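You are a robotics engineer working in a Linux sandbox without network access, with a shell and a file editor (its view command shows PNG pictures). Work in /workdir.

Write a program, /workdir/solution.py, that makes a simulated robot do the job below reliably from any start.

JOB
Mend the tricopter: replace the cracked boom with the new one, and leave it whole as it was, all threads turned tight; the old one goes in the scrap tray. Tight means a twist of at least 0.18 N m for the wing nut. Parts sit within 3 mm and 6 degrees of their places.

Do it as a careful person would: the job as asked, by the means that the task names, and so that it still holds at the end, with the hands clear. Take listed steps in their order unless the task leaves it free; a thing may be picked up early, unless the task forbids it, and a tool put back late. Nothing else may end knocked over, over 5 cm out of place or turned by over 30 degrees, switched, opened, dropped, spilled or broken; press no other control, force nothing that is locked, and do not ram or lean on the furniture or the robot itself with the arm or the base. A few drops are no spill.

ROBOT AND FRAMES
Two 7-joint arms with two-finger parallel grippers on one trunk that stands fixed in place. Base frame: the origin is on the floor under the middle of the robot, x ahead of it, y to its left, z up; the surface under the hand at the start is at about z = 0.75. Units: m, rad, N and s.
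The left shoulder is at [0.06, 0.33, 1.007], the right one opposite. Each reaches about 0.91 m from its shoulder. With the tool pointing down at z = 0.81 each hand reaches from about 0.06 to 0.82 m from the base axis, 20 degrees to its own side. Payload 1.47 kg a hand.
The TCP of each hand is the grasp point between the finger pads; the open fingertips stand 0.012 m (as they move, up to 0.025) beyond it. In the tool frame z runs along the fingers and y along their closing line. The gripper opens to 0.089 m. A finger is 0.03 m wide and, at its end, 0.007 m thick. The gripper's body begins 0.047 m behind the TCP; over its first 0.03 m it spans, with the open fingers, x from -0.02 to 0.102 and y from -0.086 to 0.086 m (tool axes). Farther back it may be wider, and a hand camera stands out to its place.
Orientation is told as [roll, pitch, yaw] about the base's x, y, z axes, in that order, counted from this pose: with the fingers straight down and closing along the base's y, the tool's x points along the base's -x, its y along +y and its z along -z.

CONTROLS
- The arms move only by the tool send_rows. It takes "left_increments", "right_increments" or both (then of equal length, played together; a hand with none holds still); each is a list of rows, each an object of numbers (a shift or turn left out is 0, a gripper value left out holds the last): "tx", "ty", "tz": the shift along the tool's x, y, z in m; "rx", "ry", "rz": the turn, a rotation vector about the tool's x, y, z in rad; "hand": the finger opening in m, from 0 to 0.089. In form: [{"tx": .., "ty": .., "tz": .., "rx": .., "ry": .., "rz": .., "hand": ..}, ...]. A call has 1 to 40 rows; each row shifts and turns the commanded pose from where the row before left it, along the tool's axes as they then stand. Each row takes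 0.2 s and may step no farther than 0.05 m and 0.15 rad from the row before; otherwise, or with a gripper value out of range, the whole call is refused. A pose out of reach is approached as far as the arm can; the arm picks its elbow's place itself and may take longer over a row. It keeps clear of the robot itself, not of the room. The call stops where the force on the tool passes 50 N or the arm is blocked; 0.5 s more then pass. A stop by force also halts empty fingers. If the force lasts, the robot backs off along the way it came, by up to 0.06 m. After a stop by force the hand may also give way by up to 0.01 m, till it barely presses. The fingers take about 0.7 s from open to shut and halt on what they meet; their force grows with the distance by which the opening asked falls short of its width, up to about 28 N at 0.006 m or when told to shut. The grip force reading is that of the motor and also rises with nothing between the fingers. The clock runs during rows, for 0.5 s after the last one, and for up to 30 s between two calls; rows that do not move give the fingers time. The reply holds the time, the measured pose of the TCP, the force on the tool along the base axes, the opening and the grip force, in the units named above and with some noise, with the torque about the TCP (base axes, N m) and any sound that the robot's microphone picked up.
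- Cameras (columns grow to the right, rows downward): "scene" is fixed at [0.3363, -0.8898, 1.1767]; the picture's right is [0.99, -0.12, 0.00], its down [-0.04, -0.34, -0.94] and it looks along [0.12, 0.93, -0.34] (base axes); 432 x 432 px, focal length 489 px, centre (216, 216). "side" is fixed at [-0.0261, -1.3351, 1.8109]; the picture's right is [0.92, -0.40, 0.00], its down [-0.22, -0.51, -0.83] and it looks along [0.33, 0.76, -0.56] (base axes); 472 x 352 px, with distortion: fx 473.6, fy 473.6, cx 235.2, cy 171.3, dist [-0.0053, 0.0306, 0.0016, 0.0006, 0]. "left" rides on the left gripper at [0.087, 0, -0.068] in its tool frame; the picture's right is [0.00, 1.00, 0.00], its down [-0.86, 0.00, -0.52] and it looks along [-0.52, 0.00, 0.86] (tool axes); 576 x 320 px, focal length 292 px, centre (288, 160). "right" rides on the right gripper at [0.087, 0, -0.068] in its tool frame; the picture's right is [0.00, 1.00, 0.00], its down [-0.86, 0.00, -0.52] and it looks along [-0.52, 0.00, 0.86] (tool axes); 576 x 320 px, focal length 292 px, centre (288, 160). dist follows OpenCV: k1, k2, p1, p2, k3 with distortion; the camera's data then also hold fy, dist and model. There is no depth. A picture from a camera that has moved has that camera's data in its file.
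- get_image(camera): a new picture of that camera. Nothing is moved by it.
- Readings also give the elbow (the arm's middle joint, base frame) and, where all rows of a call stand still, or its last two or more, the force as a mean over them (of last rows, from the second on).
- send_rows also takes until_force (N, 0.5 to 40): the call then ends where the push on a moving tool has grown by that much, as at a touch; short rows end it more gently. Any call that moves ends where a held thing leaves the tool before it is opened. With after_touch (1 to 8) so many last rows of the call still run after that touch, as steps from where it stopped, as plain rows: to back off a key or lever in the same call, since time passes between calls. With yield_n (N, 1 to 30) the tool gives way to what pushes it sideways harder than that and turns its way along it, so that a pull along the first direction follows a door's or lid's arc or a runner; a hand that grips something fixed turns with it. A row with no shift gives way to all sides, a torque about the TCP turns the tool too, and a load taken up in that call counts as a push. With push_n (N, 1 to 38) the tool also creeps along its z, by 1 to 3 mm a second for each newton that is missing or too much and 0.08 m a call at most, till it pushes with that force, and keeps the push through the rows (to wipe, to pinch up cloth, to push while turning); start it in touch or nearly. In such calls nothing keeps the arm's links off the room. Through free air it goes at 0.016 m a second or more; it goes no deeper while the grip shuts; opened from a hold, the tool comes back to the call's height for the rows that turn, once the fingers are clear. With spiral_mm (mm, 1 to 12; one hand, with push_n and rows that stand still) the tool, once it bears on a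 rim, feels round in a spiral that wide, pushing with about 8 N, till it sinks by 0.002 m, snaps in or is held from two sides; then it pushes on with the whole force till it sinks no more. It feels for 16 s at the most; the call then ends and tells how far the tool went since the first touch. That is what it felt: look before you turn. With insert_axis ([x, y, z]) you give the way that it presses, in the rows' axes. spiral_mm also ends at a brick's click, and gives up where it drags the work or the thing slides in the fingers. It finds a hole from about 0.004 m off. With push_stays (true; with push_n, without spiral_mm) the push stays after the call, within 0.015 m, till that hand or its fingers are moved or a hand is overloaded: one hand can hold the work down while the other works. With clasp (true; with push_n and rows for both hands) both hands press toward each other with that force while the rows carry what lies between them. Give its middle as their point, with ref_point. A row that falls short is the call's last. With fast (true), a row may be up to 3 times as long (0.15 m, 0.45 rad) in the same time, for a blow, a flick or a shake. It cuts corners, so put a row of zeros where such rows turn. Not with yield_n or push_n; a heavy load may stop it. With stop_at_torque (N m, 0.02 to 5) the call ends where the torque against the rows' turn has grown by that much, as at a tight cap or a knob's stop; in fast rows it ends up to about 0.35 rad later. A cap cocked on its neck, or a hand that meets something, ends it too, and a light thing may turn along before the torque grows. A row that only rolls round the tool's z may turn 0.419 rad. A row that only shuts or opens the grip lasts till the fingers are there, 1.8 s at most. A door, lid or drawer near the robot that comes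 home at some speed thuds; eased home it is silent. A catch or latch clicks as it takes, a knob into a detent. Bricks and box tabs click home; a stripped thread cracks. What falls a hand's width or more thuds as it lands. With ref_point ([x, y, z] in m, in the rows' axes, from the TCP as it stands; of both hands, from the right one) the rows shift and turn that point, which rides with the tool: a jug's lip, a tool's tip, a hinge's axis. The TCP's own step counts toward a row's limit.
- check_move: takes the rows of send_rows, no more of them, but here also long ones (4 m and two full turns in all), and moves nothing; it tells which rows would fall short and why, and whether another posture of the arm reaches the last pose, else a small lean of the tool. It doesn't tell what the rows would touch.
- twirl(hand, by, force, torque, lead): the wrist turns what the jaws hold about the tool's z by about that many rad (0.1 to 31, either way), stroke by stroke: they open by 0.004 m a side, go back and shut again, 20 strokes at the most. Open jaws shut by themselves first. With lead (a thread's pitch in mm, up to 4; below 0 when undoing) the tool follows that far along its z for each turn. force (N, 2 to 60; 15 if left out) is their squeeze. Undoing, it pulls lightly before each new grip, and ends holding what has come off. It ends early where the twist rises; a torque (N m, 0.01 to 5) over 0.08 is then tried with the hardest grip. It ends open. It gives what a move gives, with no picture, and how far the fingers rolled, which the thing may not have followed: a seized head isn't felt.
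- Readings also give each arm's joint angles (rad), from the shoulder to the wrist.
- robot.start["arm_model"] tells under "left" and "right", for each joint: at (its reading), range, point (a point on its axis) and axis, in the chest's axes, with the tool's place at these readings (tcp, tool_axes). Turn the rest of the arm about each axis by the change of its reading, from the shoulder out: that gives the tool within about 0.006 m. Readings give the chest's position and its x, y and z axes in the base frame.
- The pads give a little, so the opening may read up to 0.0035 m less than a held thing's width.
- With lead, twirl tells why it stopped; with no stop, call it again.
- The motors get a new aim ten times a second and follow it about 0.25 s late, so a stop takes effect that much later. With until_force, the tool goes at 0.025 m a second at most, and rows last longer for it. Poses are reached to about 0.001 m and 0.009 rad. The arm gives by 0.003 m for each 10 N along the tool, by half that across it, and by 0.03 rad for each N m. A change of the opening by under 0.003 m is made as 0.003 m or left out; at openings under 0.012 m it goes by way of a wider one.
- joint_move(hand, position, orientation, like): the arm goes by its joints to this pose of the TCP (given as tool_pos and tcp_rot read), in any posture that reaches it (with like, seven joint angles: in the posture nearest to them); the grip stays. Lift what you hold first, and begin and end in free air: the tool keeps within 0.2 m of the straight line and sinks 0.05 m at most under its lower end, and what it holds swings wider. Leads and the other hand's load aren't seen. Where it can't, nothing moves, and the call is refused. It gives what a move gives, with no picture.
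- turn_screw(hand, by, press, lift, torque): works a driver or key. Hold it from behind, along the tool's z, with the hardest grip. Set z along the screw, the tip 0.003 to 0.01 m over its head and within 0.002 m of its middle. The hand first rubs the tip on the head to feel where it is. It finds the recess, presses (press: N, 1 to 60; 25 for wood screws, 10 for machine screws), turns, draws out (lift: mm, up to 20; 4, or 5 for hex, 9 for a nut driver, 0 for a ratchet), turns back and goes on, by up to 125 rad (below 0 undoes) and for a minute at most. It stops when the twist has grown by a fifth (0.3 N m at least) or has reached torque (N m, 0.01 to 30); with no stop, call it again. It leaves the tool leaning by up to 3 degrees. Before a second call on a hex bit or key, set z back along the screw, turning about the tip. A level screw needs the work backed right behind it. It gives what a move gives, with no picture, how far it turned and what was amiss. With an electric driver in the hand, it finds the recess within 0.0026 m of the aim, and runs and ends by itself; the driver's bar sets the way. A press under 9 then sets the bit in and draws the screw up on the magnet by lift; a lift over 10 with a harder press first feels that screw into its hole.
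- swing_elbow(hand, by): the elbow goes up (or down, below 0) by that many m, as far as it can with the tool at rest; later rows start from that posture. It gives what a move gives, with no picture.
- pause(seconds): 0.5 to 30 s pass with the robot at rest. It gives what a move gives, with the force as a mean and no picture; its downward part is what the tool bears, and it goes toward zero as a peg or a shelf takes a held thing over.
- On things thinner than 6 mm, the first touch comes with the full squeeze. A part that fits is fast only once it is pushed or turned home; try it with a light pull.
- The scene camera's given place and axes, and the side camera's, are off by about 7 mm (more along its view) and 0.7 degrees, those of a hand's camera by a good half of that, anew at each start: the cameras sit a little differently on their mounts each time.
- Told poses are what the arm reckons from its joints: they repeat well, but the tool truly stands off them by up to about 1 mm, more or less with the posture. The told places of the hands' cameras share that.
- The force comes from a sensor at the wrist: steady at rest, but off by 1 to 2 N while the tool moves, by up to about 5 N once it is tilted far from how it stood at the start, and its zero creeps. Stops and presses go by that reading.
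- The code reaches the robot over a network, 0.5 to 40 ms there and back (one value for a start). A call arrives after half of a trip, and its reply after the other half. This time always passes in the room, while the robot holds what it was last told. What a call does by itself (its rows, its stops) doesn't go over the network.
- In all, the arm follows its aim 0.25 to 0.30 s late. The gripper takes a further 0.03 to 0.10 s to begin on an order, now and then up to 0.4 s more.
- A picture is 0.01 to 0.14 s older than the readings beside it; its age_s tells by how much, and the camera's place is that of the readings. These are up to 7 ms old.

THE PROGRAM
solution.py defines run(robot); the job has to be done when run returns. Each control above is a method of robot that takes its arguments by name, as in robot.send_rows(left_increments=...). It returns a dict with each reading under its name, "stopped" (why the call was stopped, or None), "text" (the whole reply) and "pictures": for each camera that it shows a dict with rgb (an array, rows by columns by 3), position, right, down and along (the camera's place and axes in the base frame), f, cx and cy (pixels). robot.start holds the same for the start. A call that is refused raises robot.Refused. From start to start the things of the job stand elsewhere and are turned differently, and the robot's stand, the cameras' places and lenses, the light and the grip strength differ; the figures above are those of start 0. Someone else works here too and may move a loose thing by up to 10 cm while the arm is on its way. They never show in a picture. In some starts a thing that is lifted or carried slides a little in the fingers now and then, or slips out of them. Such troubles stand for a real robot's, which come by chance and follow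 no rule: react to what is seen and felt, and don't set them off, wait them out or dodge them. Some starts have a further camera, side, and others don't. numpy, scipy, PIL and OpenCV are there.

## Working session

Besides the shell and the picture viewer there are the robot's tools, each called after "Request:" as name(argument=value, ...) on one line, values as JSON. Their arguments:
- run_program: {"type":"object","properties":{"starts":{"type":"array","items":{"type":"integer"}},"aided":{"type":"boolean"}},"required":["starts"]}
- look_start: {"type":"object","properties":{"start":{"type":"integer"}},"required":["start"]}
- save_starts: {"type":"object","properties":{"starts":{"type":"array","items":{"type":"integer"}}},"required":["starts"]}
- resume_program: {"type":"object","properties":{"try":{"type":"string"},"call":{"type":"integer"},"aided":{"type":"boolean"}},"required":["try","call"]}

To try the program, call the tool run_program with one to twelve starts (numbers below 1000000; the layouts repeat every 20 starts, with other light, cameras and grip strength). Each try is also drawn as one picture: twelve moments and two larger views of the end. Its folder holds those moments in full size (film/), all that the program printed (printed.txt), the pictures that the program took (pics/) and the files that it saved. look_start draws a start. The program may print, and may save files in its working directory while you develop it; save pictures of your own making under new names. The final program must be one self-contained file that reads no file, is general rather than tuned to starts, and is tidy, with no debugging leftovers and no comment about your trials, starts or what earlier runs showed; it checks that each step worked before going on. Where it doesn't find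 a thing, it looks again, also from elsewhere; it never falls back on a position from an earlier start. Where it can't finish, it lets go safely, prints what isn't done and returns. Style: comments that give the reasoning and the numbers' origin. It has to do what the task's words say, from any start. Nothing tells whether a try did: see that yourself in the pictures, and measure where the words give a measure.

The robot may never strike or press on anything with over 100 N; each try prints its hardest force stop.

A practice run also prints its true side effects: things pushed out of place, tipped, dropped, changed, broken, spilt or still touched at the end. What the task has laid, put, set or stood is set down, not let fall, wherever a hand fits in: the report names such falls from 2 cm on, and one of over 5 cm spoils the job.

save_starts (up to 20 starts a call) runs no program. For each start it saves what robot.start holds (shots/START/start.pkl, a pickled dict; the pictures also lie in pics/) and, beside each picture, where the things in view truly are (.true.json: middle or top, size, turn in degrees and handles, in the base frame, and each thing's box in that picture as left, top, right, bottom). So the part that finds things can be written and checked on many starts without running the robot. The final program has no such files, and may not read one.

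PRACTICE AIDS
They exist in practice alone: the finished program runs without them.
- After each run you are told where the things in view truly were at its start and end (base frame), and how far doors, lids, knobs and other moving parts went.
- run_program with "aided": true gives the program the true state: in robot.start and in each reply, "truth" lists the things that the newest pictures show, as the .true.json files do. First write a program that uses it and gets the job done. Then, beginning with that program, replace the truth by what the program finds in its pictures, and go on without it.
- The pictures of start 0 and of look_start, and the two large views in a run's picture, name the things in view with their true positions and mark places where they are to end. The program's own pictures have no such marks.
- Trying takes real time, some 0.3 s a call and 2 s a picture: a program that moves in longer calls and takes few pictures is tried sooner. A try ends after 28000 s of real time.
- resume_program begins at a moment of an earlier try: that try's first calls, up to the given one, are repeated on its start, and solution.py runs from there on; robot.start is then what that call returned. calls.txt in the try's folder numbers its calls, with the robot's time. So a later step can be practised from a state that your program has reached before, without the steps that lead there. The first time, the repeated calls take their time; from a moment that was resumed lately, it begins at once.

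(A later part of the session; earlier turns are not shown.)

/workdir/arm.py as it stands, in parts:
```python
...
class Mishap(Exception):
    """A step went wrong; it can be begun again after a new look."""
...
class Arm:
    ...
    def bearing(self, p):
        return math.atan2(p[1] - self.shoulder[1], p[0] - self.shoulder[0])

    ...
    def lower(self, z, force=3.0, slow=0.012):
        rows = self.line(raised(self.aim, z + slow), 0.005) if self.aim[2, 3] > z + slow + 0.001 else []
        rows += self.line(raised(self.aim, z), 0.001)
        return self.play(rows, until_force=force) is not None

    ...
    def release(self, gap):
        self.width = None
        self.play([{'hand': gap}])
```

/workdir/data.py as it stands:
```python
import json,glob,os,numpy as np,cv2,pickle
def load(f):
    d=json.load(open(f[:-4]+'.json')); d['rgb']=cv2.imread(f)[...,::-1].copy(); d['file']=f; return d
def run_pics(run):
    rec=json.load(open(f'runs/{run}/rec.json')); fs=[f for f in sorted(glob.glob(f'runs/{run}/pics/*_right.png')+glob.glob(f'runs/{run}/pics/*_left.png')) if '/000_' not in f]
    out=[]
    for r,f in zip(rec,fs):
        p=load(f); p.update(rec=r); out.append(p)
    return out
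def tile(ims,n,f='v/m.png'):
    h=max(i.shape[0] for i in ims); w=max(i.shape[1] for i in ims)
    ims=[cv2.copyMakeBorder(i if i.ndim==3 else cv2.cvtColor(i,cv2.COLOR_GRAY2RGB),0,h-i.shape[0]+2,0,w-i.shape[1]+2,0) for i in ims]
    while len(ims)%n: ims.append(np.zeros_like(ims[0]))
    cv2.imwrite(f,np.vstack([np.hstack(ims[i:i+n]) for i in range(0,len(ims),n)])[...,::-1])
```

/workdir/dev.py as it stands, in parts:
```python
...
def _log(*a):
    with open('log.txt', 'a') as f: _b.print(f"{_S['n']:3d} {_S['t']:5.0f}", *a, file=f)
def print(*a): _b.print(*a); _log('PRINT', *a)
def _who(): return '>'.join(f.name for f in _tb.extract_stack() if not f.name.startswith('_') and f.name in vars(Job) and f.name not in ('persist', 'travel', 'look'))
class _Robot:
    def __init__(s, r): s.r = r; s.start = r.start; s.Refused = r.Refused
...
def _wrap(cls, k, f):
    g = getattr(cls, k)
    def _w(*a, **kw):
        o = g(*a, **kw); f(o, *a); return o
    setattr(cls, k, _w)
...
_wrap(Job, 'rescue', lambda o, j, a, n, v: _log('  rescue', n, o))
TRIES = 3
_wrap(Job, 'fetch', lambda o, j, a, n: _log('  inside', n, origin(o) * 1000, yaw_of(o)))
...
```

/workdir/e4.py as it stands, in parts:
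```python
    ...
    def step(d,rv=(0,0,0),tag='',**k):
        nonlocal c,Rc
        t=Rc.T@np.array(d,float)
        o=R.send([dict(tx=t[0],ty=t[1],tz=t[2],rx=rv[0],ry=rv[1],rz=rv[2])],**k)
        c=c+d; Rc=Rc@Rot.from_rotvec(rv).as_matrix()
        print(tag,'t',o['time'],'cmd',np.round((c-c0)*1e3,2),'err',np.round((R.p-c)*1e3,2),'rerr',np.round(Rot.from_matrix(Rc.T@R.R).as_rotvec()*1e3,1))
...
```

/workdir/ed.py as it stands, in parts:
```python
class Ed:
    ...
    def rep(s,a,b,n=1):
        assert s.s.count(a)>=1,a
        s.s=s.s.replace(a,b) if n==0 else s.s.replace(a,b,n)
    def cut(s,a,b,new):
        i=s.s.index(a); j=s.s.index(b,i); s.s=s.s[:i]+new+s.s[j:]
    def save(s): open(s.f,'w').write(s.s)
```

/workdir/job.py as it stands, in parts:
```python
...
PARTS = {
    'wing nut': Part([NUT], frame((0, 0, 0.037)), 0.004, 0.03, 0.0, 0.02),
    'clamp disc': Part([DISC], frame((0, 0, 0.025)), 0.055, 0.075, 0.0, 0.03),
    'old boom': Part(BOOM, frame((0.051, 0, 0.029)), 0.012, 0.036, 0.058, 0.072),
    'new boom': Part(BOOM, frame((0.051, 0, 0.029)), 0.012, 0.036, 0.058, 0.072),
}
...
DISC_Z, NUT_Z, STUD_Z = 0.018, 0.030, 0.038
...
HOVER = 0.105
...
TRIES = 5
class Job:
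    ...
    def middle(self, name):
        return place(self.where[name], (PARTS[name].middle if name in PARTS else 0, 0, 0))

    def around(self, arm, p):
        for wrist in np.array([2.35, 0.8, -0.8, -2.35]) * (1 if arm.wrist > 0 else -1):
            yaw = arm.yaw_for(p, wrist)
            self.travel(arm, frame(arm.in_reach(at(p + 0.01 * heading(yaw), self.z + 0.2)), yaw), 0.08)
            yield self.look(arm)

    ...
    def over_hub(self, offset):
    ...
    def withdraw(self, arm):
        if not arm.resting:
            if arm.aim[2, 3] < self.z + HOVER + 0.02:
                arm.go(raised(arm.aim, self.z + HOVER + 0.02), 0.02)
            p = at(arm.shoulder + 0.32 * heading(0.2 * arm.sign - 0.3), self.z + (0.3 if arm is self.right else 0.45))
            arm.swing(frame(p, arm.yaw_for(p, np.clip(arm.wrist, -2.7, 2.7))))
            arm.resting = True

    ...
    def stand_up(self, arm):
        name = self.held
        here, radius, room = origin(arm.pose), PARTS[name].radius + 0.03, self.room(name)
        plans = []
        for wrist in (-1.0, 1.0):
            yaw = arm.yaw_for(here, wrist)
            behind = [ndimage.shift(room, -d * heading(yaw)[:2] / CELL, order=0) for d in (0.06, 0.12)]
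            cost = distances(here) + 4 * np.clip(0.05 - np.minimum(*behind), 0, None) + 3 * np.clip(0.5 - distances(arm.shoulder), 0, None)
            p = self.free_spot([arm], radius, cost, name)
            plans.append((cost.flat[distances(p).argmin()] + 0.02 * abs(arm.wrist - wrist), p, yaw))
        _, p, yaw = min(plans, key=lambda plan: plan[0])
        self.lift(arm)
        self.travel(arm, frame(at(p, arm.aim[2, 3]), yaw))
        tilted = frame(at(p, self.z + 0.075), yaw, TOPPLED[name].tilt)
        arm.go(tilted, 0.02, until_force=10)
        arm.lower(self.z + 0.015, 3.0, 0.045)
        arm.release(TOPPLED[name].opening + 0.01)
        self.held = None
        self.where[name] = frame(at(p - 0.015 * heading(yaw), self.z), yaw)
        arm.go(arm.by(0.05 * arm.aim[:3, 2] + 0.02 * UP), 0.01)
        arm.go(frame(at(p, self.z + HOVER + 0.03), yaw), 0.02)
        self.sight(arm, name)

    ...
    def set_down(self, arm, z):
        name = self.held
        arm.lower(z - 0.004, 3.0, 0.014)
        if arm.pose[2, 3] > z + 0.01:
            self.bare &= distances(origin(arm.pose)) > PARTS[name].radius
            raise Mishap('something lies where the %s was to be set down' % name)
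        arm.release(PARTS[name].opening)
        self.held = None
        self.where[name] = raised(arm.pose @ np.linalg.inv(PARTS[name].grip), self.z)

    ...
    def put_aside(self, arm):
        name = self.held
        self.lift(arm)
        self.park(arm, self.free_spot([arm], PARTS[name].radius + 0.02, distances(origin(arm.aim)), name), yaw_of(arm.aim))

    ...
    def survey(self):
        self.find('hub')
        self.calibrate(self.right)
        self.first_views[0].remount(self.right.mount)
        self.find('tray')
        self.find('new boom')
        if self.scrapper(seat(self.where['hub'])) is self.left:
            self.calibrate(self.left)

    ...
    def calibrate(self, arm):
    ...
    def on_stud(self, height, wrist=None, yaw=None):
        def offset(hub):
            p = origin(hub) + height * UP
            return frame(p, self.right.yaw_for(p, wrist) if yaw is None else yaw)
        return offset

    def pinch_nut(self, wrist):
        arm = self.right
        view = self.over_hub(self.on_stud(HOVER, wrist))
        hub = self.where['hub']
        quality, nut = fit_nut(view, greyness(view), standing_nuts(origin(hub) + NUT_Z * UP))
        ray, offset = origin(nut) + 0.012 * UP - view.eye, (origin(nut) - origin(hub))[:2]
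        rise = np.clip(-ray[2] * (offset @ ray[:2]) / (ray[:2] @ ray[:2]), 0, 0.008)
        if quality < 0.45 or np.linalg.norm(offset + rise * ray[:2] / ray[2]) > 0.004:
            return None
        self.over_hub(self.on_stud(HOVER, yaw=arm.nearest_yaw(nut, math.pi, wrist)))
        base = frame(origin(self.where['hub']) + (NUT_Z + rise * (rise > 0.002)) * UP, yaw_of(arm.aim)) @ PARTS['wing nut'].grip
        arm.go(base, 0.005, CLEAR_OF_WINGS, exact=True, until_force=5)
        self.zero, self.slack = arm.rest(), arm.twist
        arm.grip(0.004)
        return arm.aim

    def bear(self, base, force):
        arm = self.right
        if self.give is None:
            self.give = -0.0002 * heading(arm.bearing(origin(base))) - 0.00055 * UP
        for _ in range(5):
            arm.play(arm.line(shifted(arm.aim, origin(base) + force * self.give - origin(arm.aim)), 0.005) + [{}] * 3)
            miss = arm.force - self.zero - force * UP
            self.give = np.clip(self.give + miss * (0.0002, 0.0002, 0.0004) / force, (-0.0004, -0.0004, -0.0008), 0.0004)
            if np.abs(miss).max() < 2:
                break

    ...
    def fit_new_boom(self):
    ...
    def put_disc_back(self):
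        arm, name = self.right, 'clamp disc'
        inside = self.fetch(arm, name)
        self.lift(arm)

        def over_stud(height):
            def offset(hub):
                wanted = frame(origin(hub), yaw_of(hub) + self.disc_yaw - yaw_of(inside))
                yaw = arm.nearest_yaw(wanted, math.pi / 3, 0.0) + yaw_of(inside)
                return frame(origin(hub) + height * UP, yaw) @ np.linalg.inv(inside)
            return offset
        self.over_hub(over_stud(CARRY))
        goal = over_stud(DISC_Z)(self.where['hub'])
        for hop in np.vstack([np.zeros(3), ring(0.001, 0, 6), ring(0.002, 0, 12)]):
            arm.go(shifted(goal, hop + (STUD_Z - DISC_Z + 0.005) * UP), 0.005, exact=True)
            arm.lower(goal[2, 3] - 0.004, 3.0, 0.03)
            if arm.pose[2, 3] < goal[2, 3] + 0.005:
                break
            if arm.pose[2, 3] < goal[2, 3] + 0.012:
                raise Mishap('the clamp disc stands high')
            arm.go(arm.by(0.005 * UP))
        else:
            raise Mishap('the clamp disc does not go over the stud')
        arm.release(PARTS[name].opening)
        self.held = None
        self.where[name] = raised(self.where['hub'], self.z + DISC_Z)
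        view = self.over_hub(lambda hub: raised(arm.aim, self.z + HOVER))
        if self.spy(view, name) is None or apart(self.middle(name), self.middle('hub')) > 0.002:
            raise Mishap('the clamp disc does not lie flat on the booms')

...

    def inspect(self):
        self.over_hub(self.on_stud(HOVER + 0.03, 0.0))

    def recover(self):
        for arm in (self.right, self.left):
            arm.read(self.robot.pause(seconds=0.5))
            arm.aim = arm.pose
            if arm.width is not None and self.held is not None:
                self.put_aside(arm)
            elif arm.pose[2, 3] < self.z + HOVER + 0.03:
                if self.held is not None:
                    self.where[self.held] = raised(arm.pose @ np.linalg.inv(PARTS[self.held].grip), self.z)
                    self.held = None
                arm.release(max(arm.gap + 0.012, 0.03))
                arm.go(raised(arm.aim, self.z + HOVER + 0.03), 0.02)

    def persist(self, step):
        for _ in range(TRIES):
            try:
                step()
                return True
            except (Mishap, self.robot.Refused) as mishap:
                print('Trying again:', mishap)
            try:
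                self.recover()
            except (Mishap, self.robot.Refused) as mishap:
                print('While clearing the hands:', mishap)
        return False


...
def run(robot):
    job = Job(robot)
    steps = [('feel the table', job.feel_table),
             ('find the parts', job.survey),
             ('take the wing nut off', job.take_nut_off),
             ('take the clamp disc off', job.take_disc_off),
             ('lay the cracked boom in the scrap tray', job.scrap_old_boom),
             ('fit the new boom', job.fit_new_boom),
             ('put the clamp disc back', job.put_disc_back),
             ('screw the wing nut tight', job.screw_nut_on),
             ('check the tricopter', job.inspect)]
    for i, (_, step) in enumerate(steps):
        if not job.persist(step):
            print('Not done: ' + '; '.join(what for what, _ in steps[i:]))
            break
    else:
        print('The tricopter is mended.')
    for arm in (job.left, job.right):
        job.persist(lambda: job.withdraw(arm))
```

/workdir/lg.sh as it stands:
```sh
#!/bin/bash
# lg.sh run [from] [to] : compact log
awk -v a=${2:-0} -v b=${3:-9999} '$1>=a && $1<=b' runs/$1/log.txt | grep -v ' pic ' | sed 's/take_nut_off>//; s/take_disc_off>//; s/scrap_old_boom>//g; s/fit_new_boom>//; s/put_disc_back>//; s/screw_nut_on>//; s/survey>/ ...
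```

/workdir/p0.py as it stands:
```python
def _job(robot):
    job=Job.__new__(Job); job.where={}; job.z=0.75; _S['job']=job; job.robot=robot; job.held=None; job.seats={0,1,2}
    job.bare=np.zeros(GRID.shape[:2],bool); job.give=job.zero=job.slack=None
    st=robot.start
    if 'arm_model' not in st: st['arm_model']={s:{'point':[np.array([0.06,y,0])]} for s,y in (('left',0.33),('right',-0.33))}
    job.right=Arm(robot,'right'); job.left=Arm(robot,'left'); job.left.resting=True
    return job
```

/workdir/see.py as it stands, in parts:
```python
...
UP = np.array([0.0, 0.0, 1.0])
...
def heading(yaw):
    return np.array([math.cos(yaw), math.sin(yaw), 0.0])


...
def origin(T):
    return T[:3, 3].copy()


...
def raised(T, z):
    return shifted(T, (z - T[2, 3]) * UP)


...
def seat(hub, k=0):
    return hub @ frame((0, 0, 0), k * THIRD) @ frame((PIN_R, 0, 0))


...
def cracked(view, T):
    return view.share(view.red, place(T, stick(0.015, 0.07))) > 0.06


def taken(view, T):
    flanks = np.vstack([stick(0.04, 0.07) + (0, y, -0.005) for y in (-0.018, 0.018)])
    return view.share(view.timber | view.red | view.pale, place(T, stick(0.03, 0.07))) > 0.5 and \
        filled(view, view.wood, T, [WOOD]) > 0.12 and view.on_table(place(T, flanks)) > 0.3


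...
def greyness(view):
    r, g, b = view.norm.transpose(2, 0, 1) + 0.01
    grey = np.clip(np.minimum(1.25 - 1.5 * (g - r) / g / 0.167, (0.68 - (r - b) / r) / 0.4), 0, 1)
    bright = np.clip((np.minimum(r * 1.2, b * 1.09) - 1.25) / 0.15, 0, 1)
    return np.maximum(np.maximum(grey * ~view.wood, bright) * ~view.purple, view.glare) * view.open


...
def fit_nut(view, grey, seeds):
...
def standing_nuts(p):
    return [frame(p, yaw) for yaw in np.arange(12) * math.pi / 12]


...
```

Request:
resume_program(try="027_start36", call=109, aided=true)

```text
start 36: the program crashed; ended at 296 s after 82 calls; force stops 0; side effects: tri nut is still touched; picture: runs/031_start36/film.png
truly, at the start (base frame, m): tricopter hub middle [0.539, -0.01, 0.769], turned -120.0 degrees; boom middle [0.399, -0.321, 0.774], turned -20.0 degrees; boom middle [0.633, -0.064, 0.774], turned -30.0 degrees; boom middle [0.564, 0.055, 0.774], turned 90.0 degrees; clamp disc middle [0.564, -0.024, 0.774], turned -120.0 degrees; wing nut middle [0.564, -0.024, 0.791], turned -120.0 degrees; cracked boom middle [0.496, -0.064, 0.774], turned -150.0 degrees; tri scrap top [0.56, 0.266, 0.754], turned -98.0 degrees; scrap tray middle [0.56, 0.266, 0.765], turned -98.0 degrees
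truly, at the end (base frame, m): tricopter hub middle [0.539, -0.009, 0.769], turned -118.0 degrees; boom middle [0.399, -0.321, 0.774], turned -20.0 degrees; boom middle [0.635, -0.061, 0.774], turned -30.0 degrees; boom middle [0.564, 0.057, 0.774], turned 91.0 degrees; clamp disc middle [0.565, -0.023, 0.774], turned -119.0 degrees; wing nut middle [0.565, -0.023, 0.797], turned 122.0 degrees; cracked boom middle [0.497, -0.064, 0.774], turned -149.0 degrees; tri scrap top [0.56, 0.266, 0.754], turned -98.0 degrees; leaflet middle [0.854, -0.05, 0.883], turned -99.0 degrees; scrap tray middle [0.56, 0.266, 0.765], turned -98.0 degrees
Traceback (most recent call last):
  File "solution.py", line 1717, in run
    job.persist(job.take_nut_off); job.persist(job.screw_nut_on)
                                   ~~~~~~~~~~~^^^^^^^^^^^^^^^^^^
  File "solution.py", line 1600, in persist
    step()
    ~~~~^^
  File "solution.py", line 1550, in screw_nut_on
    base = self.regrip(self.start_nut(), math.pi, -PITCH / 2, True)
                       ~~~~~~~~~~~~~~^^
  File "solution.py", line 1536, in start_nut
    arm.play(self.hold_at(origin(base) + 4 * self.give) + arm.spin(-math.pi, 0.3))
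                                         ~~^~~~~~~~~~~
TypeError: unsupported operand type(s) for *: 'int' and 'NoneType'
```

```bash
cd /workdir && W=170 ./lg.sh 031_start36 0 90
```

```text
 1 175 r unscrew>pinch_nut>over_hub 14 p [0.5654,-0.0242,0.8553] y 2.48 q7 1.295 F [-0.6,0.0,-0.4] T -0.01 g 0.0301 
 3 176 hub [ 0.565 -0.023 0.7504] -148.3 err [-0.3 -1.1] -0.3 tilt 0 z [0.75,0.788]
 4 176 spy wing nut (([ 0.5929,-0.0895, 0.7584]),-100.0,(0.0)) err [-11.1 1.5] -3.0 tilt 90 z [0.75,0.766]
 5 178 r start_nut>fetch>reach_for 4 p [0.6095,-0.093,0.8556] y 2.969 q7 0.696 F [0.3,-0.1,-0.1] T -0.01 g 0.048 
 9 179 spy wing nut (([ 0.5936,-0.0894, 0.7584]),-97.7,(0.0)) err [-10.4 1.6] -0.7 tilt 90 z [0.75,0.766]
 10 180 r start_nut>fetch>reach_for 2 p [0.61,-0.0918,0.8283] y 3.009 q7 0.668 F [-0.1,-0.4,0.0] T 0.0 g 0.048 
 11 183 r start_nut>fetch>reach_for 12 p [0.61,-0.0931,0.7901] y 3.009 q7 0.691 F [-0.7,-1.0,-0.2] T -0.02 g 0.0477 STOP stopped in row 10 (right hand): the forc
 12 185 r start_nut>fetch>reach_for>around 6 p [0.609,-0.0921,0.8763] y 3.009 q7 0.66 F [0.0,-0.3,-0.2] T -0.01 g 0.048 
 13 188 r start_nut>fetch>reach_for>around 13 p [0.5966,-0.0792,0.9517] y 1.211 q7 2.379 F [-0.3,0.1,0.4] T -0.02 g 0.08 
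 16 192 r start_nut>fetch>reach_for>around 12 p [0.5834,-0.0848,0.9509] y 2.765 q7 0.876 F [-0.5,-0.5,-0.5] T -0.01 g 0.08 
 19 196 r start_nut>fetch>reach_for>around 12 p [0.5893,-0.0974,0.9514] y -1.918 q7 -0.674 F [-0.4,-0.5,-0.4] T -0.02 g 0.08 
 22 200 r start_nut>fetch>reach_for>around 12 p [0.6024,-0.0926,0.9509] y -0.367 q7 -2.143 F [-0.3,0.3,-0.2] T 0.0 g 0.08 
 25 204 r start_nut>fetch>reach_for>rescue 10 p [0.6037,-0.0894,0.8557] y -1.752 q7 -0.846 F [-0.2,-0.2,0.1] T -0.01 g 0.0352 
 27 205 r start_nut>fetch>reach_for>rescue 1 p [0.6042,-0.092,0.8556] y -1.742 q7 -0.86 F [0.0,0.0,-0.2] T -0.01 g 0.0352 
 28 209 r start_nut>fetch>reach_for>rescue 17 p [0.6041,-0.0917,0.7775] y -1.74 q7 -0.833 F [-0.2,-0.3,0.2] T -0.02 g 0.0352 
 29 211 r start_nut>fetch>reach_for>rescue 1 p [0.6041,-0.0917,0.7775] y -1.74 q7 -0.833 F [-0.13,-0.22,0.25] T -0.01 g 0.0211 
 30 212 r start_nut>fetch>reach_for>rescue 4 p [0.6041,-0.0917,0.7775] y -1.74 q7 -0.833 F [-0.14,-0.21,0.24] T 0.0 g 0.0211 
 31 213 r start_nut>fetch>reach_for>rescue 4 p [0.6039,-0.0918,0.7835] y -1.74 q7 -0.834 F [0.0,0.0,-0.1] T -0.01 g 0.0211 
 32 215 r start_nut>fetch>reach_for>rescue 4 p [0.6039,-0.0919,0.7832] y -1.74 q7 -0.834 F [0.06,0.04,-0.3] T -0.02 g 0.0211 
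 33 218 r start_nut>fetch>reach_for>rescue 15 p [0.6041,-0.0919,0.8553] y -1.74 q7 -0.86 F [0.0,0.0,-0.4] T -0.01 g 0.0211 
 34 220 r start_nut>fetch>reach_for>rescue 7 p [0.6148,-0.2552,0.8558] y -1.74 q7 -1.171 F [-0.1,-0.4,-0.3] T -0.02 g 0.0211 
 36 230 r start_nut>fetch>reach_for>rescue 40 p [0.6152,-0.2554,0.7836] y -1.74 q7 -1.14 F [0.0,0.0,0.1] T -0.01 g 0.0211 
 37 232 r start_nut>fetch>reach_for>rescue 8 p [0.6155,-0.255,0.7774] y -1.74 q7 -1.136 F [-0.1,0.0,0.1] T 0.0 g 0.0211 STOP stopped in row 8 (right hand): the force
 38 233 r start_nut>fetch>reach_for>rescue 1 p [0.6154,-0.255,0.7773] y -1.74 q7 -1.136 F [-0.21,0.03,-0.03] T -0.01 g 0.0355 
 38 233 rescue wing nut True
 39 235 r start_nut>fetch>reach_for 6 p [0.6154,-0.2551,0.8556] y -1.74 q7 -1.169 F [-0.4,0.0,-0.2] T -0.02 g 0.0355 
 40 236 r start_nut>fetch>reach_for 1 p [0.6142,-0.2554,0.8554] y -1.749 q7 -1.162 F [0.0,0.3,0.3] T -0.02 g 0.0294 
 42 236 spy wing nut (([ 0.6047,-0.2524, 0.7584]),-101.1,(0.0)) err [-11.3 1.6] -1.1 tilt 90 z [0.75,0.766]
 43 240 r start_nut>fetch>reach_for 12 p [0.6202,-0.2562,0.855] y 2.943 q7 0.339 F [-0.1,0.0,0.2] T -0.02 g 0.0477 
 47 240 spy wing nut (([ 0.6051,-0.2539, 0.7584]),-97.4,(0.0)) err [-10.9 0.1] 2.6 tilt 90 z [0.75,0.766]
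 48 242 r start_nut>fetch>reach_for 2 p [0.6212,-0.2563,0.8293] y 3.009 q7 0.278 F [0.0,-0.2,0.8] T -0.01 g 0.0477 
 49 242 r start_nut>fetch>reach_for 1 p [0.6213,-0.2566,0.8273] y 3.007 q7 0.278 F [-0.3,-0.2,0.0] T -0.01 g 0.0477 
 50 245 r start_nut>fetch>reach_for 12 p [0.6211,-0.2563,0.7756] y 3.007 q7 0.281 F [0.1,-0.6,-0.1] T -0.01 g 0.0477 
 51 246 r start_nut>fetch>reach_for 1 p [0.6214,-0.2563,0.7775] y 3.016 q7 0.272 F [-0.3,-0.2,0.2] T -0.01 g 0.0477 
 52 247 r start_nut>fetch 1 p [0.6214,-0.2563,0.7776] y 3.016 q7 0.272 F [-0.28,-0.2,0.08] T -0.01 g 0.0352 
 53 250 r start_nut>fetch>stand_up>lift 9 p [0.6218,-0.2565,0.8442] y 3.016 q7 0.269 F [-0.2,-0.1,0.1] T -0.02 g 0.0352 Q [ 0.1 0.5 0. 1.8 -0. 0.9] 
 54 252 r start_nut>fetch>stand_up 9 p [0.6155,-0.2544,0.8438] y -2.004 q7 -0.913 F [-0.6,0.0,0.1] T -0.01 g 0.0352 Q [-0.1 0.4 0.2 1.8 -0.1 0.9] 
 56 255 r start_nut>fetch>stand_up 9 p [0.6151,-0.2554,0.8264] y -2.014 q7 -2.37 F [-0.4,0.3,-0.4] T -0.08 g 0.0352 Q [-1. 0.8 0.9 2.1 1.1 0.6] 
 58 265 r start_nut>fetch>stand_up 40 p [0.6149,-0.2546,0.777] y -2.014 q7 -2.585 F [0.0,0.4,0.4] T -0.04 g 0.0352 Q [-0.5 0.7 0.4 2. 1.4 0.9] STOP stopped in row 40 (rig
 59 267 r start_nut>fetch>stand_up 1 p [0.6149,-0.2546,0.777] y -2.014 q7 -2.585 F [-0.14,0.24,0.02] T -0.04 g 0.0579 Q [-0.5 0.7 0.4 2. 1.4 0.9] 
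 60 267 check every row is in reach
 61 269 r start_nut>fetch>stand_up 7 p [0.5957,-0.2961,0.818] y -2.016 q7 -2.517 F [0.0,0.5,-0.1] T -0.03 g 0.0579 Q [-0.6 0.6 0.4 2.1 1.3 1. ] 
 62 271 r start_nut>fetch>stand_up 9 p [0.6151,-0.2554,0.8853] y -2.011 q7 -0.979 F [0.1,-0.1,0.3] T -0.01 g 0.0579 Q [ 0.1 0.4 0.1 1.8 -0. 1. ] 
 64 272 spy wing nut (([ 0.6174,-0.2461, 0.7504]),152.1,(1.0)) err [ 0.4 -0.1] -0.9 tilt 0 z [0.75,0.771]
 65 275 r start_nut>fetch>reach_for 12 p [0.6173,-0.2469,0.8547] y 2.649 q7 0.576 F [-0.3,0.0,0.4] T -0.01 g 0.0301 
 67 276 spy wing nut (([ 0.6174,-0.2466, 0.7504]),152.1,(1.0)) err [ 0.4 -0.6] -0.9 tilt 0 z [0.75,0.771]
 68 277 r start_nut>fetch>reach_for 2 p [0.6182,-0.2466,0.8287] y 2.655 q7 0.565 F [-0.4,-0.3,0.2] T -0.02 g 0.0301 
 69 278 r start_nut>fetch>reach_for 1 p [0.6168,-0.2464,0.8284] y 2.653 q7 0.572 F [-0.5,-0.1,0.0] T -0.01 g 0.0301 
 70 281 r start_nut>fetch>reach_for 10 p [0.6167,-0.2464,0.7875] y 2.653 q7 0.562 F [0.1,-0.4,0.2] T -0.01 g 0.0301 
 73 281 spy wing nut (([ 0.6173,-0.2465, 0.7504]),152.1,(1.0)) err [ 0.3 -0.5] -0.9 tilt 0 z [0.75,0.771]
 74 282 r start_nut>fetch 1 p [0.6166,-0.2464,0.7876] y 2.653 q7 0.562 F [0.08,-0.48,0.24] T -0.01 g 0.0038 
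 74 282 inside wing nut [ -0.406 0. -37.1624] 8.326672684688674e-17
 75 284 r start_nut>lift 8 p [0.6168,-0.2471,0.8434] y 2.653 q7 0.576 F [-0.2,0.1,-0.5] T -0.02 g 0.0038 
 76 288 r start_nut>over_hub 19 p [0.5642,-0.0236,0.842] y -1.027 q7 -1.415 F [-0.3,0.1,-0.2] T -0.01 g 0.0038 
 78 289 hub [ 0.5649 -0.0223 0.7504] -148.3 err [-0.4 -0.3] -0.3 tilt 0 z [0.75,0.788]
 79 291 r start_nut 3 p [0.5644,-0.0227,0.8302] y -1.028 q7 -1.407 F [-0.1,0.0,-0.2] T -0.02 g 0.0038 
 80 291 r start_nut 1 p [0.5653,-0.0234,0.8324] y -1.028 q7 -1.41 F [-0.1,-0.2,0.1] T -0.02 g 0.0038 
 81 293 r start_nut 4 p [0.5653,-0.0233,0.8322] y -1.028 q7 -1.41 F [-0.13,-0.28,0.06] T -0.01 g 0.0038 
 82 296 r start_nut 14 p [0.5654,-0.023,0.8232] y -1.02 q7 -1.414 F [-0.2,-0.1,0.1] T -0.01 g 0.0038 STOP stopped in row 12 (right hand): the forc
 82 296 Traceback (most recent call last):
```

View /workdir/runs/031_start36/film.png

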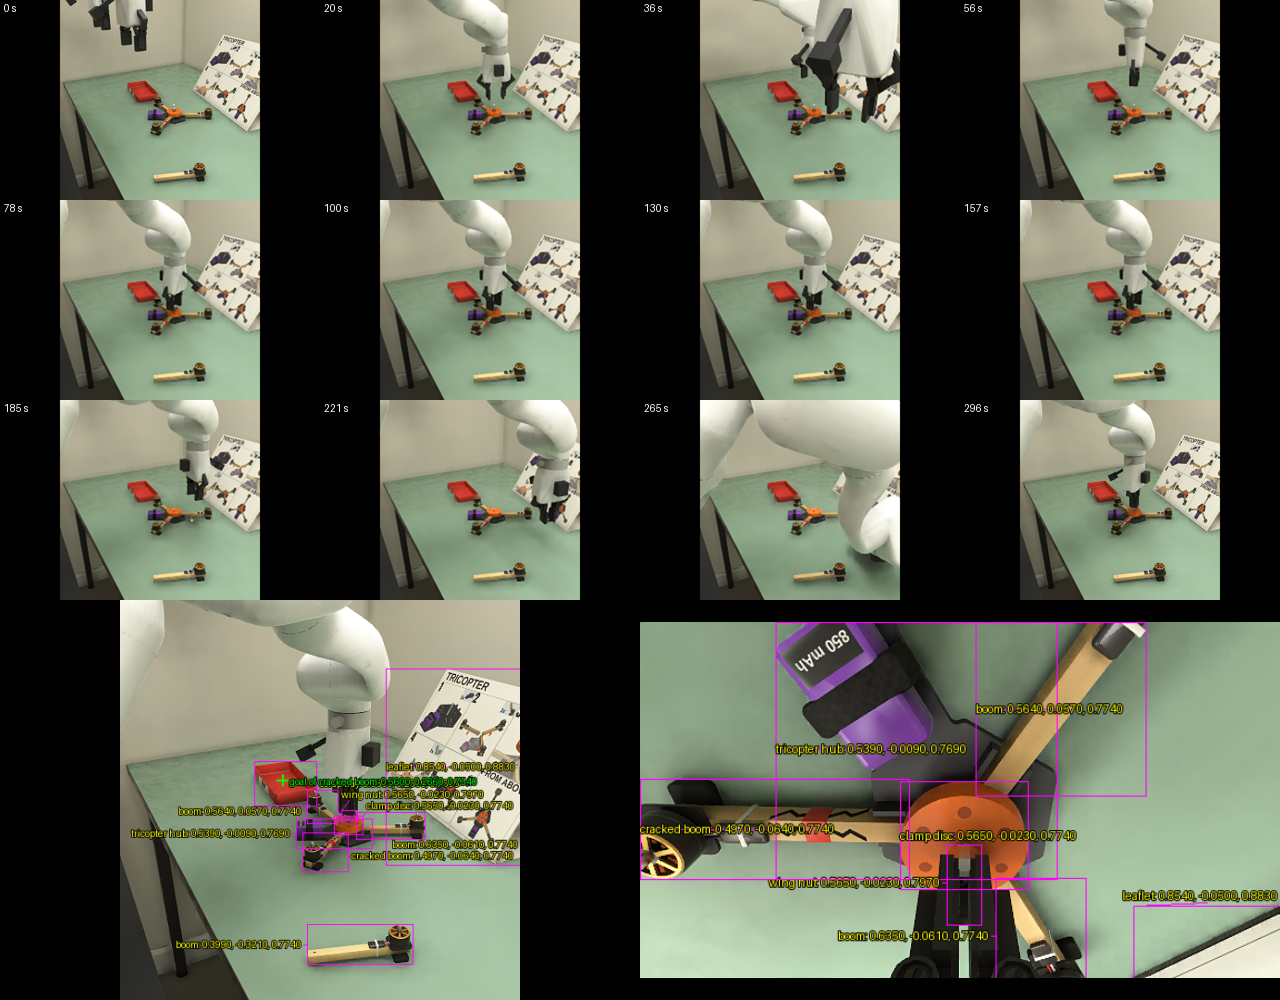

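```bash
cd /workdir && grep -h -B1 "slipped" runs/0*/log.txt | grep -v PRINT | grep -v '^--' | cut -c1-130; echo; grep -l "slipped" runs/0*/log.txt; echo; cat runs/02[2-9]*/printed.txt | sort | uniq -c | sort -rn; grep MOVED runs/02[2-9]*/log.txt | cut -c1-150 | head -20
```

```text
139   214 r scrap_old_boom>lift 8 p [0.3853, -0.0881, 0.8161] y -2.442 q7 -0.045 F [-0.1, -0.4, -0.2] T 0.01 g 0.0 STOP stopped in
126   202 r take_disc_off>park>set_down 24 p [0.3567, -0.1793, 0.7855] y -2.67 q7 -0.061 F [-0.4, -0.2, 1.0] T 0.01 g 0.0444 STOP 
 97   168 r take_nut_off>park 14 p [0.4617, -0.3505, 0.8438] y 3.102 q7 -0.014 F [-0.1, -0.1, 0.0] T 0.0 g 0.0 
 87   151 r take_nut_off>park 14 p [0.6303, -0.2801, 0.8436] y -3.049 q7 0.059 F [0.2, -0.3, 0.2] T 0.0 g 0.0 STOP stopped in row 
110   184 r take_nut_off>park 14 p [0.4394, -0.241, 0.8435] y -2.41 q7 -0.517 F [0.1, -0.2, 0.1] T -0.02 g 0.0 STOP stopped in row
106   168 r take_nut_off>park 14 p [0.581, -0.1202, 0.8428] y -1.955 q7 -0.59 F [-0.4, -0.5, -0.3] T -0.03 g 0.0 STOP stopped in r

runs/017_start0/log.txt
runs/022_start29/log.txt
runs/027_start24/log.txt
runs/027_start32/log.txt
runs/027_start35/log.txt
runs/027_start36/log.txt

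     16 The tricopter is mended.
      6 Trying again: the right hand cannot reach there
      5 Trying again: it slipped out of the fingers
      3 While clearing the hands: the right hand cannot reach there
      3 Not done: take the wing nut off; take the clamp disc off; lay the cracked boom in the scrap tray; fit the new boom; put the clamp disc back; screw the wing nut tight; check the tricopter
      2 Trying again: the wing nut is nowhere to be seen
      2 Trying again: the wing nut could not be gripped
      2 Trying again: the clamp disc is nowhere to be seen
      2 Not done: lay the cracked boom in the scrap tray; fit the new boom; put the clamp disc back; screw the wing nut tight; check the tricopter
      1 time: 187.7
      1 right_wrist_torque: [-0.02, 0.04, -0.01]
      1 right_wrist_force: [0.3, 0.3, -0.2]
      1 right_tool_pos: [0.5531, 0.074, 0.835]
      1 right_tcp_rot: [-0.002, 0.005, -2.061]
      1 right_joint angles: [3.06, -1.37, -1.613, 1.34, -1.363, 1.573, 0.175]
      1 right_gripper_force: 28.2
      1 right_finger_gap: 0.0116
      1 right_el
      1 right hand would fall short: row 1, 2, 3 (row 1: joint 1 at its end (1 is at the shoulder); short by 0.018 m and 0.0 rad; another posture of the arm reaches the last pose)
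      1 left_wrist_torque: [-0.04, 0.01, -0.01]
      1 left_wrist_force: [0.1, 0.3, -0.1]
      1 left_tool_pos: [0.3785, 0.298, 1.2001]
      1 left_tcp_rot: [0.0, 0.002, 0.419]
      1 left_joint angles: [0.37, -0.435, -0.18, 1.772, -0.077, 1.799, -2.534]
      1 left_gripper_force: 0.0
      1 left_finger_gap: 0.0888
      1 left_elbow: [-0.008, 0.3659, 1.2951]
      1 [[-3.05433, 3.05433], [-2.02458, 2.05949], [-3.05433, 3.05433], [-0.05236, 3.15905], [-3.05433, 3.05433], [-1.65806, 3.10669], [-3.05433, 3.05433]]
      1 [3.06, -1.37, -1.613, 1.34, -1.363, 1.573, 0.175] [0.351, -0.301, 1.0639] [ 0.06   -0.3301  1.0069] [0.3785, 0.298, 1.2001] [-0.008, 0.3659, 1.2951]
      1 Trying again: the new boom is nowhere to be seen
      1 Trying again: the fingers closed on 16 mm instead of 4
      1 Trying again: the clamp disc was not seen well enough to check the camera
      1 Not done: take the clamp disc off; lay the cracked boom in the scrap tray; fit the new boom; put the clamp disc back; screw the wing nut tight; check the tricopter
      1 Not done: screw the wing nut tight; check the tricopter
      1 Not done: find the parts; take the wing nut off; take the clamp disc off; lay the cracked boom in the scrap tray; fit the new boom; put the clamp disc back; screw the wing nut tight; check the tricopter
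runs/027_start35/log.txt:117   192 MOVED tricopter hub [0.488, -0.139, 0.769] [0.441, -0.211, 0.769]
```

```bash
cd /workdir && cat h.py | head -60; grep -h "inside" runs/027*/log.txt | awk '{print $4,$5,$6,$7,$8,$9,$10,$11}' | sort | head -60
```

```text
import json,glob,os,sys,time,pickle,numpy as np,cv2
from data import load,tile
exec(open('see.py').read()+open('arm.py').read()+open('job.py').read())
np.set_printoptions(suppress=True,linewidth=200,precision=4)
def pics(run,ns=None):
    out=[]
    fs=[f for f in sorted(glob.glob(f'runs/{run}/pics/*_right.png')+glob.glob(f'runs/{run}/pics/*_left.png')) if '/000_' not in f]
    rec=json.load(open(f'runs/{run}/rec.json'))
    for r,f in zip(rec,fs[len(fs)-len(rec):]):
        if ns is not None and r['n'] not in ns: continue
        p=load(f); p.update(r); p['v']=View(p,np.array(r['mount']),r['gap']); p['where']={k:np.array(v) for k,v in r['where'].items()}; out.append(p)
    return out
def draw(im,v,T,parts,col=(0,255,255)):
    for c in parts:
        uv,h=v.hull(place(T,c)); cv2.polylines(im,[(uv[h]*16).astype(np.int32)],True,col,1,cv2.LINE_AA,4)
def label(im,s): cv2.putText(im,s,(3,14),0,0.5,(255,255,0)); return im
def classes(v):
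    im=np.zeros(v.table.shape+(3,),np.uint8)+np.uint8([0,0,255])
    for k,c in (('table',(0,110,0)),('dark',(40,40,40)),('pale',(200,200,200)),('wood',(230,200,100)),('orange',(255,120,0)),('red',(255,0,0)),('purple',(150,0,200)),('glare',(255,255,255))): im[getattr(v,k)]=c
    return im
def tpose(t):
    y=math.radians(t['yaw']); c=np.array(t['centre']); n=t['name']
    if n=='tricopter hub': return frame(at(c+0.02975*heading(y+math.pi/2),0.75),y-math.pi/6)
    if 'boom' in n: return frame(at(c-0.0585*heading(y),0.75),y)
    return frame(at(c,t['foot_top_z'][0]),y)
def truths(p,*names): return [t for t in p['truth'] if t['name'] in names]
def err(T,G,per=2*math.pi): d=G[:3,:3].T@(origin(T)-origin(G))*1000; return np.array([d[0],d[1],math.degrees(wrap(yaw_of(T)-yaw_of(G),per))]).round(1)
def startpics():
    for i in range(20):
        S=pickle.load(open(f'shots/{i}/start.pkl','rb'))
        tr=json.load(open(glob.glob(f'shots/{i}/pics/*scene.true.json')[0])); tr=tr if isinstance(tr,list) else tr['things']
        for side in('right','left'):
            p=dict(S['pictures'][side]); p.update(v=View(p,np.zeros(6),0.089),truth=tr,n=i,side=side,tag='start'); yield p
def allpics(pat='02[1-9]_*'):
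    for d in sorted(glob.glob('runs/'+pat)):
        if os.path.exists(d+'/rec.json'):
            for p in pics(d[5:]): p['run']=d[5:]; yield p
clamp disc [ -0.1919 0. -25.4614] -0.5293197953161067 
clamp disc [ -0.2582 0. -25.3587] 0.5219977711237258 
clamp disc [ -0.3253 0. -25.6593] -1.5750847310698135 
clamp disc [ -0.3813 0. -25.4567] 2.615814627518307 
clamp disc [ -0.3836 0. -24.9586] -1.5623920543221972 
clamp disc [ -0.4436 0. -25.5553] -2.6332796856530103 
clamp disc [ -0.4548 0. -25.6649] 0.5267266506819966 
clamp disc [ -0.471 0. -24.959] -2.623710756210145 
clamp disc [ -0.6234 0. -24.4614] -1.5706353562376514 
clamp disc [ 0.0359 0. -25.0591] 0.529099905849179 
clamp disc [ 0.1592 0. -26.0589] -1.5630994873383761 
clamp disc [ 0.2634 0. -24.7592] 0.5265868990530358 
clamp disc [ 0.31 0. -26.0575] 0.5166400659888617 
clamp disc [ 0.4261 0. -25.1591] 0.5276094644599246 
clamp disc [ 0.4304 0. -25.5569] 1.6473029187807788 
clamp disc [ 0.4614 0. -25.7548] 0.5322783179962353 
clamp disc [ 0.7997 0. -25.3592] -0.5309720316180877 
new boom [-50.7271 0. -29.3085] -3.426078865054194e-17  
new boom [-50.7458 0. -28.8602] -8.44593492366208e-17  
new boom [-50.9609 0. -28.8586] -1.0495077029659683e-16  
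new boom [-50.9854 0. -29.1607] -1.0581813203458523e-16  
new boom [-51.0635 0. -29.7136] 4.0766001685454967e-17  
new boom [-51.0804 0. -28.9046] 6.071532165918825e-18  
new boom [-51.2889 0. -29.5568] 5.854691731421724e-17  
new boom [-51.3104 0. -28.753 ] -7.719519468096792e-17 
old boom [-50.699 0. -29.8581] -2.5587171270657905e-17  
old boom [-50.7464 0. -29.3592] -4.1904413966564746e-17  
old boom [-50.801 0. -29.0551] -8.673617379884035e-19  
old boom [-50.8977 0. -29.4623] -1.0755285551056204e-16  
old boom [-51.0563 0. -29.3585] -9.454242944073599e-17  
old boom [-51.1976 0. -28.9637] -2.1250362580715887e-17  
old boom [-51.2964 0. -29.4123] 5.366800753803247e-17  
old boom [-51.3011 0. -29.2561] 6.722053469410127e-17  
old boom [-51.3932 0. -28.7129] -8.153200337090993e-17  
old boom [-51.4858 0. -28.9132] 3.5561831257524545e-17  
old boom [-51.5206 0. -28.5623] -7.589415207398531e-17  
old boom [-51.6457 0. -29.4655] -9.150666335777657e-17  
wing nut [ -0.0223 0. -36.758 ] 8.847089727481716e-17
wing nut [ -0.0634 0. -37.2602] -3.141592653589793 
wing nut [ -0.6544 0. -37.2565] 5.377642775528102e-17 
wing nut [ -0.7414 0. -37.9592] 4.640385298237959e-17 
wing nut [ 0.1332 0. -36.8581] -1.951563910473908e-17 
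wing nut [ 0.2098 0. -37.3572] -2.053970193796953e-17 
wing nut [ 0.3462 0. -37.0616] -3.141592653589793 
wing nut [ 0.7315 0. -36.4563] 3.469446951953614e-17 
```

```bash
cd /workdir && cp job.py job_v3.py && cp see.py see_v3.py && cp arm.py arm_v3.py && cat > e1.py <<'EOF'
from ed import Ed
e=Ed('job.py')
e.rep("""        if self.give is None:
            self.give = -0.0002 * heading(arm.bearing(origin(base))) - 0.00055 * UP
""","")
e.rep("""        self.calibrate(self.right)
        self.first_views""","""        self.calibrate(self.right)
        self.give = -0.0002 * heading(self.right.bearing(self.middle('hub'))) - 0.00055 * UP
        self.first_views""")
e.rep("for wrist in (-1.0, 1.0):","for wrist in (-0.85, 0.85):")
e.rep("""        arm.release(PARTS[name].opening)
        self.held = None
        self.where[name] = raised(arm.pose @""","""        arm.release(max(PARTS[name].opening, arm.gap + 0.012))
        self.held = None
        self.where[name] = raised(arm.pose @""")
e.cut("    def pinch_nut(self, wrist):","        self.over_hub(self.on_stud(HOVER, yaw=","""    def nut_on_stud(self, wrist):
        view = self.over_hub(self.on_stud(HOVER, wrist))
        stud = origin(self.where['hub'])
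        quality, nut = fit_nut(view, greyness(view), standing_nuts(stud + NUT_Z * UP))
        ray, offset = origin(nut) + 0.012 * UP - view.eye, (origin(nut) - stud)[:2]
        rise = np.clip(-ray[2] * (offset @ ray[:2]) / (ray[:2] @ ray[:2]), 0, 0.008)
        if quality < 0.45 or np.linalg.norm(offset + rise * ray[:2] / ray[2]) > 0.004:
            return None, None
        return nut, rise

    def pinch_nut(self, wrist):
        arm = self.right
        nut, rise = self.nut_on_stud(wrist)
        if nut is None:
            return None
""")
e.rep("""            if arm.pose[2, 3] < goal[2, 3] + 0.012:
                raise Mishap('the clamp disc stands high')""","""            if arm.pose[2, 3] < goal[2, 3] + 0.012:
                self.put_aside(arm)
                self.where['new boom'] = seat(self.where['hub'])
                self.seats.discard(0)
                self.fit_new_boom()
                raise Mishap('the clamp disc stood high on the booms')""")
e.cut("    def inspect(self):","    def recover(self):","""    def inspect(self):
        nut, rise = self.nut_on_stud(0.0)
        if nut is None or rise > 0.003:
            raise Mishap('the wing nut is not down on the clamp disc')
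        views = list(self.around(self.right, self.middle('hub')))
        for k in range(3):
            T = seat(self.where['hub'], k)
            if sum(taken(view, T) and not cracked(view, T) for view in views) < 2:
                raise Mishap('a sound boom is not seen in each seat')

    def finish(self, arm):
        if arm.width is not None:
            arm.lower(self.z + 0.02, 3.0, 0.03)
            arm.release(min(0.089, arm.gap + 0.02))
            self.held = None
        self.withdraw(arm)

""")
e.rep("job.persist(lambda: job.withdraw(arm))","job.persist(lambda: job.finish(arm))")
e.rep("""        for _ in range(TRIES):
            try:
                step()
                return True
            except (Mishap, self.robot.Refused) as mishap:""","""        troubles = (Mishap, self.robot.Refused, ValueError, cv2.error)
        for _ in range(TRIES):
            try:
                step()
                return True
            except troubles as mishap:""")
e.rep("""            except (Mishap, self.robot.Refused) as mishap:
                print('While""","""            except troubles as mishap:
                print('While""")
e.save()
e=Ed('dev.py')
e.rep("def print(*a): _b.print(*a); _log('PRINT', *a)","""def print(*a):
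    _b.print(*a); _log('PRINT', *a)
    if isinstance(a[-1], (ValueError, cv2.error)): _log(_tb.format_exc())""")
e.rep("TRIES = 3","_wrap(Job, 'nut_on_stud', lambda o, j, w: _log('  nut rise', o[1]))\nTRIES = 3")
e.save()
e=Ed('p0.py')
e.rep("job.give=job.zero=job.slack=None","job.zero=job.slack=None; job.give=np.array([-0.0002,0,-0.00055])")
e.save()
EOF
cat ed.py; python3 e1.py; ./build.sh dev.py; sed -n '/def nut_on_stud/,/def bear/p' job.py
```

```text
class Ed:
    def __init__(s,f): s.f=f; s.s=open(f).read()
    def rep(s,a,b,n=1):
        assert s.s.count(a)>=1,a
        s.s=s.s.replace(a,b) if n==0 else s.s.replace(a,b,n)
    def cut(s,a,b,new):
        i=s.s.index(a); j=s.s.index(b,i); s.s=s.s[:i]+new+s.s[j:]
    def save(s): open(s.f,'w').write(s.s)
1728 solution.py
    def nut_on_stud(self, wrist):
        view = self.over_hub(self.on_stud(HOVER, wrist))
        stud = origin(self.where['hub'])
        quality, nut = fit_nut(view, greyness(view), standing_nuts(stud + NUT_Z * UP))
        ray, offset = origin(nut) + 0.012 * UP - view.eye, (origin(nut) - stud)[:2]
        rise = np.clip(-ray[2] * (offset @ ray[:2]) / (ray[:2] @ ray[:2]), 0, 0.008)
        if quality < 0.45 or np.linalg.norm(offset + rise * ray[:2] / ray[2]) > 0.004:
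            return None, None
        return nut, rise

    def pinch_nut(self, wrist):
        arm = self.right
        nut, rise = self.nut_on_stud(wrist)
        if nut is None:
            return None
        self.over_hub(self.on_stud(HOVER, yaw=arm.nearest_yaw(nut, math.pi, wrist)))
        base = frame(origin(self.where['hub']) + (NUT_Z + rise * (rise > 0.002)) * UP, yaw_of(arm.aim)) @ PARTS['wing nut'].grip
        arm.go(base, 0.005, CLEAR_OF_WINGS, exact=True, until_force=5)
        self.zero, self.slack = arm.rest(), arm.twist
        arm.grip(0.004)
        return arm.aim

    def bear(self, base, force):
```

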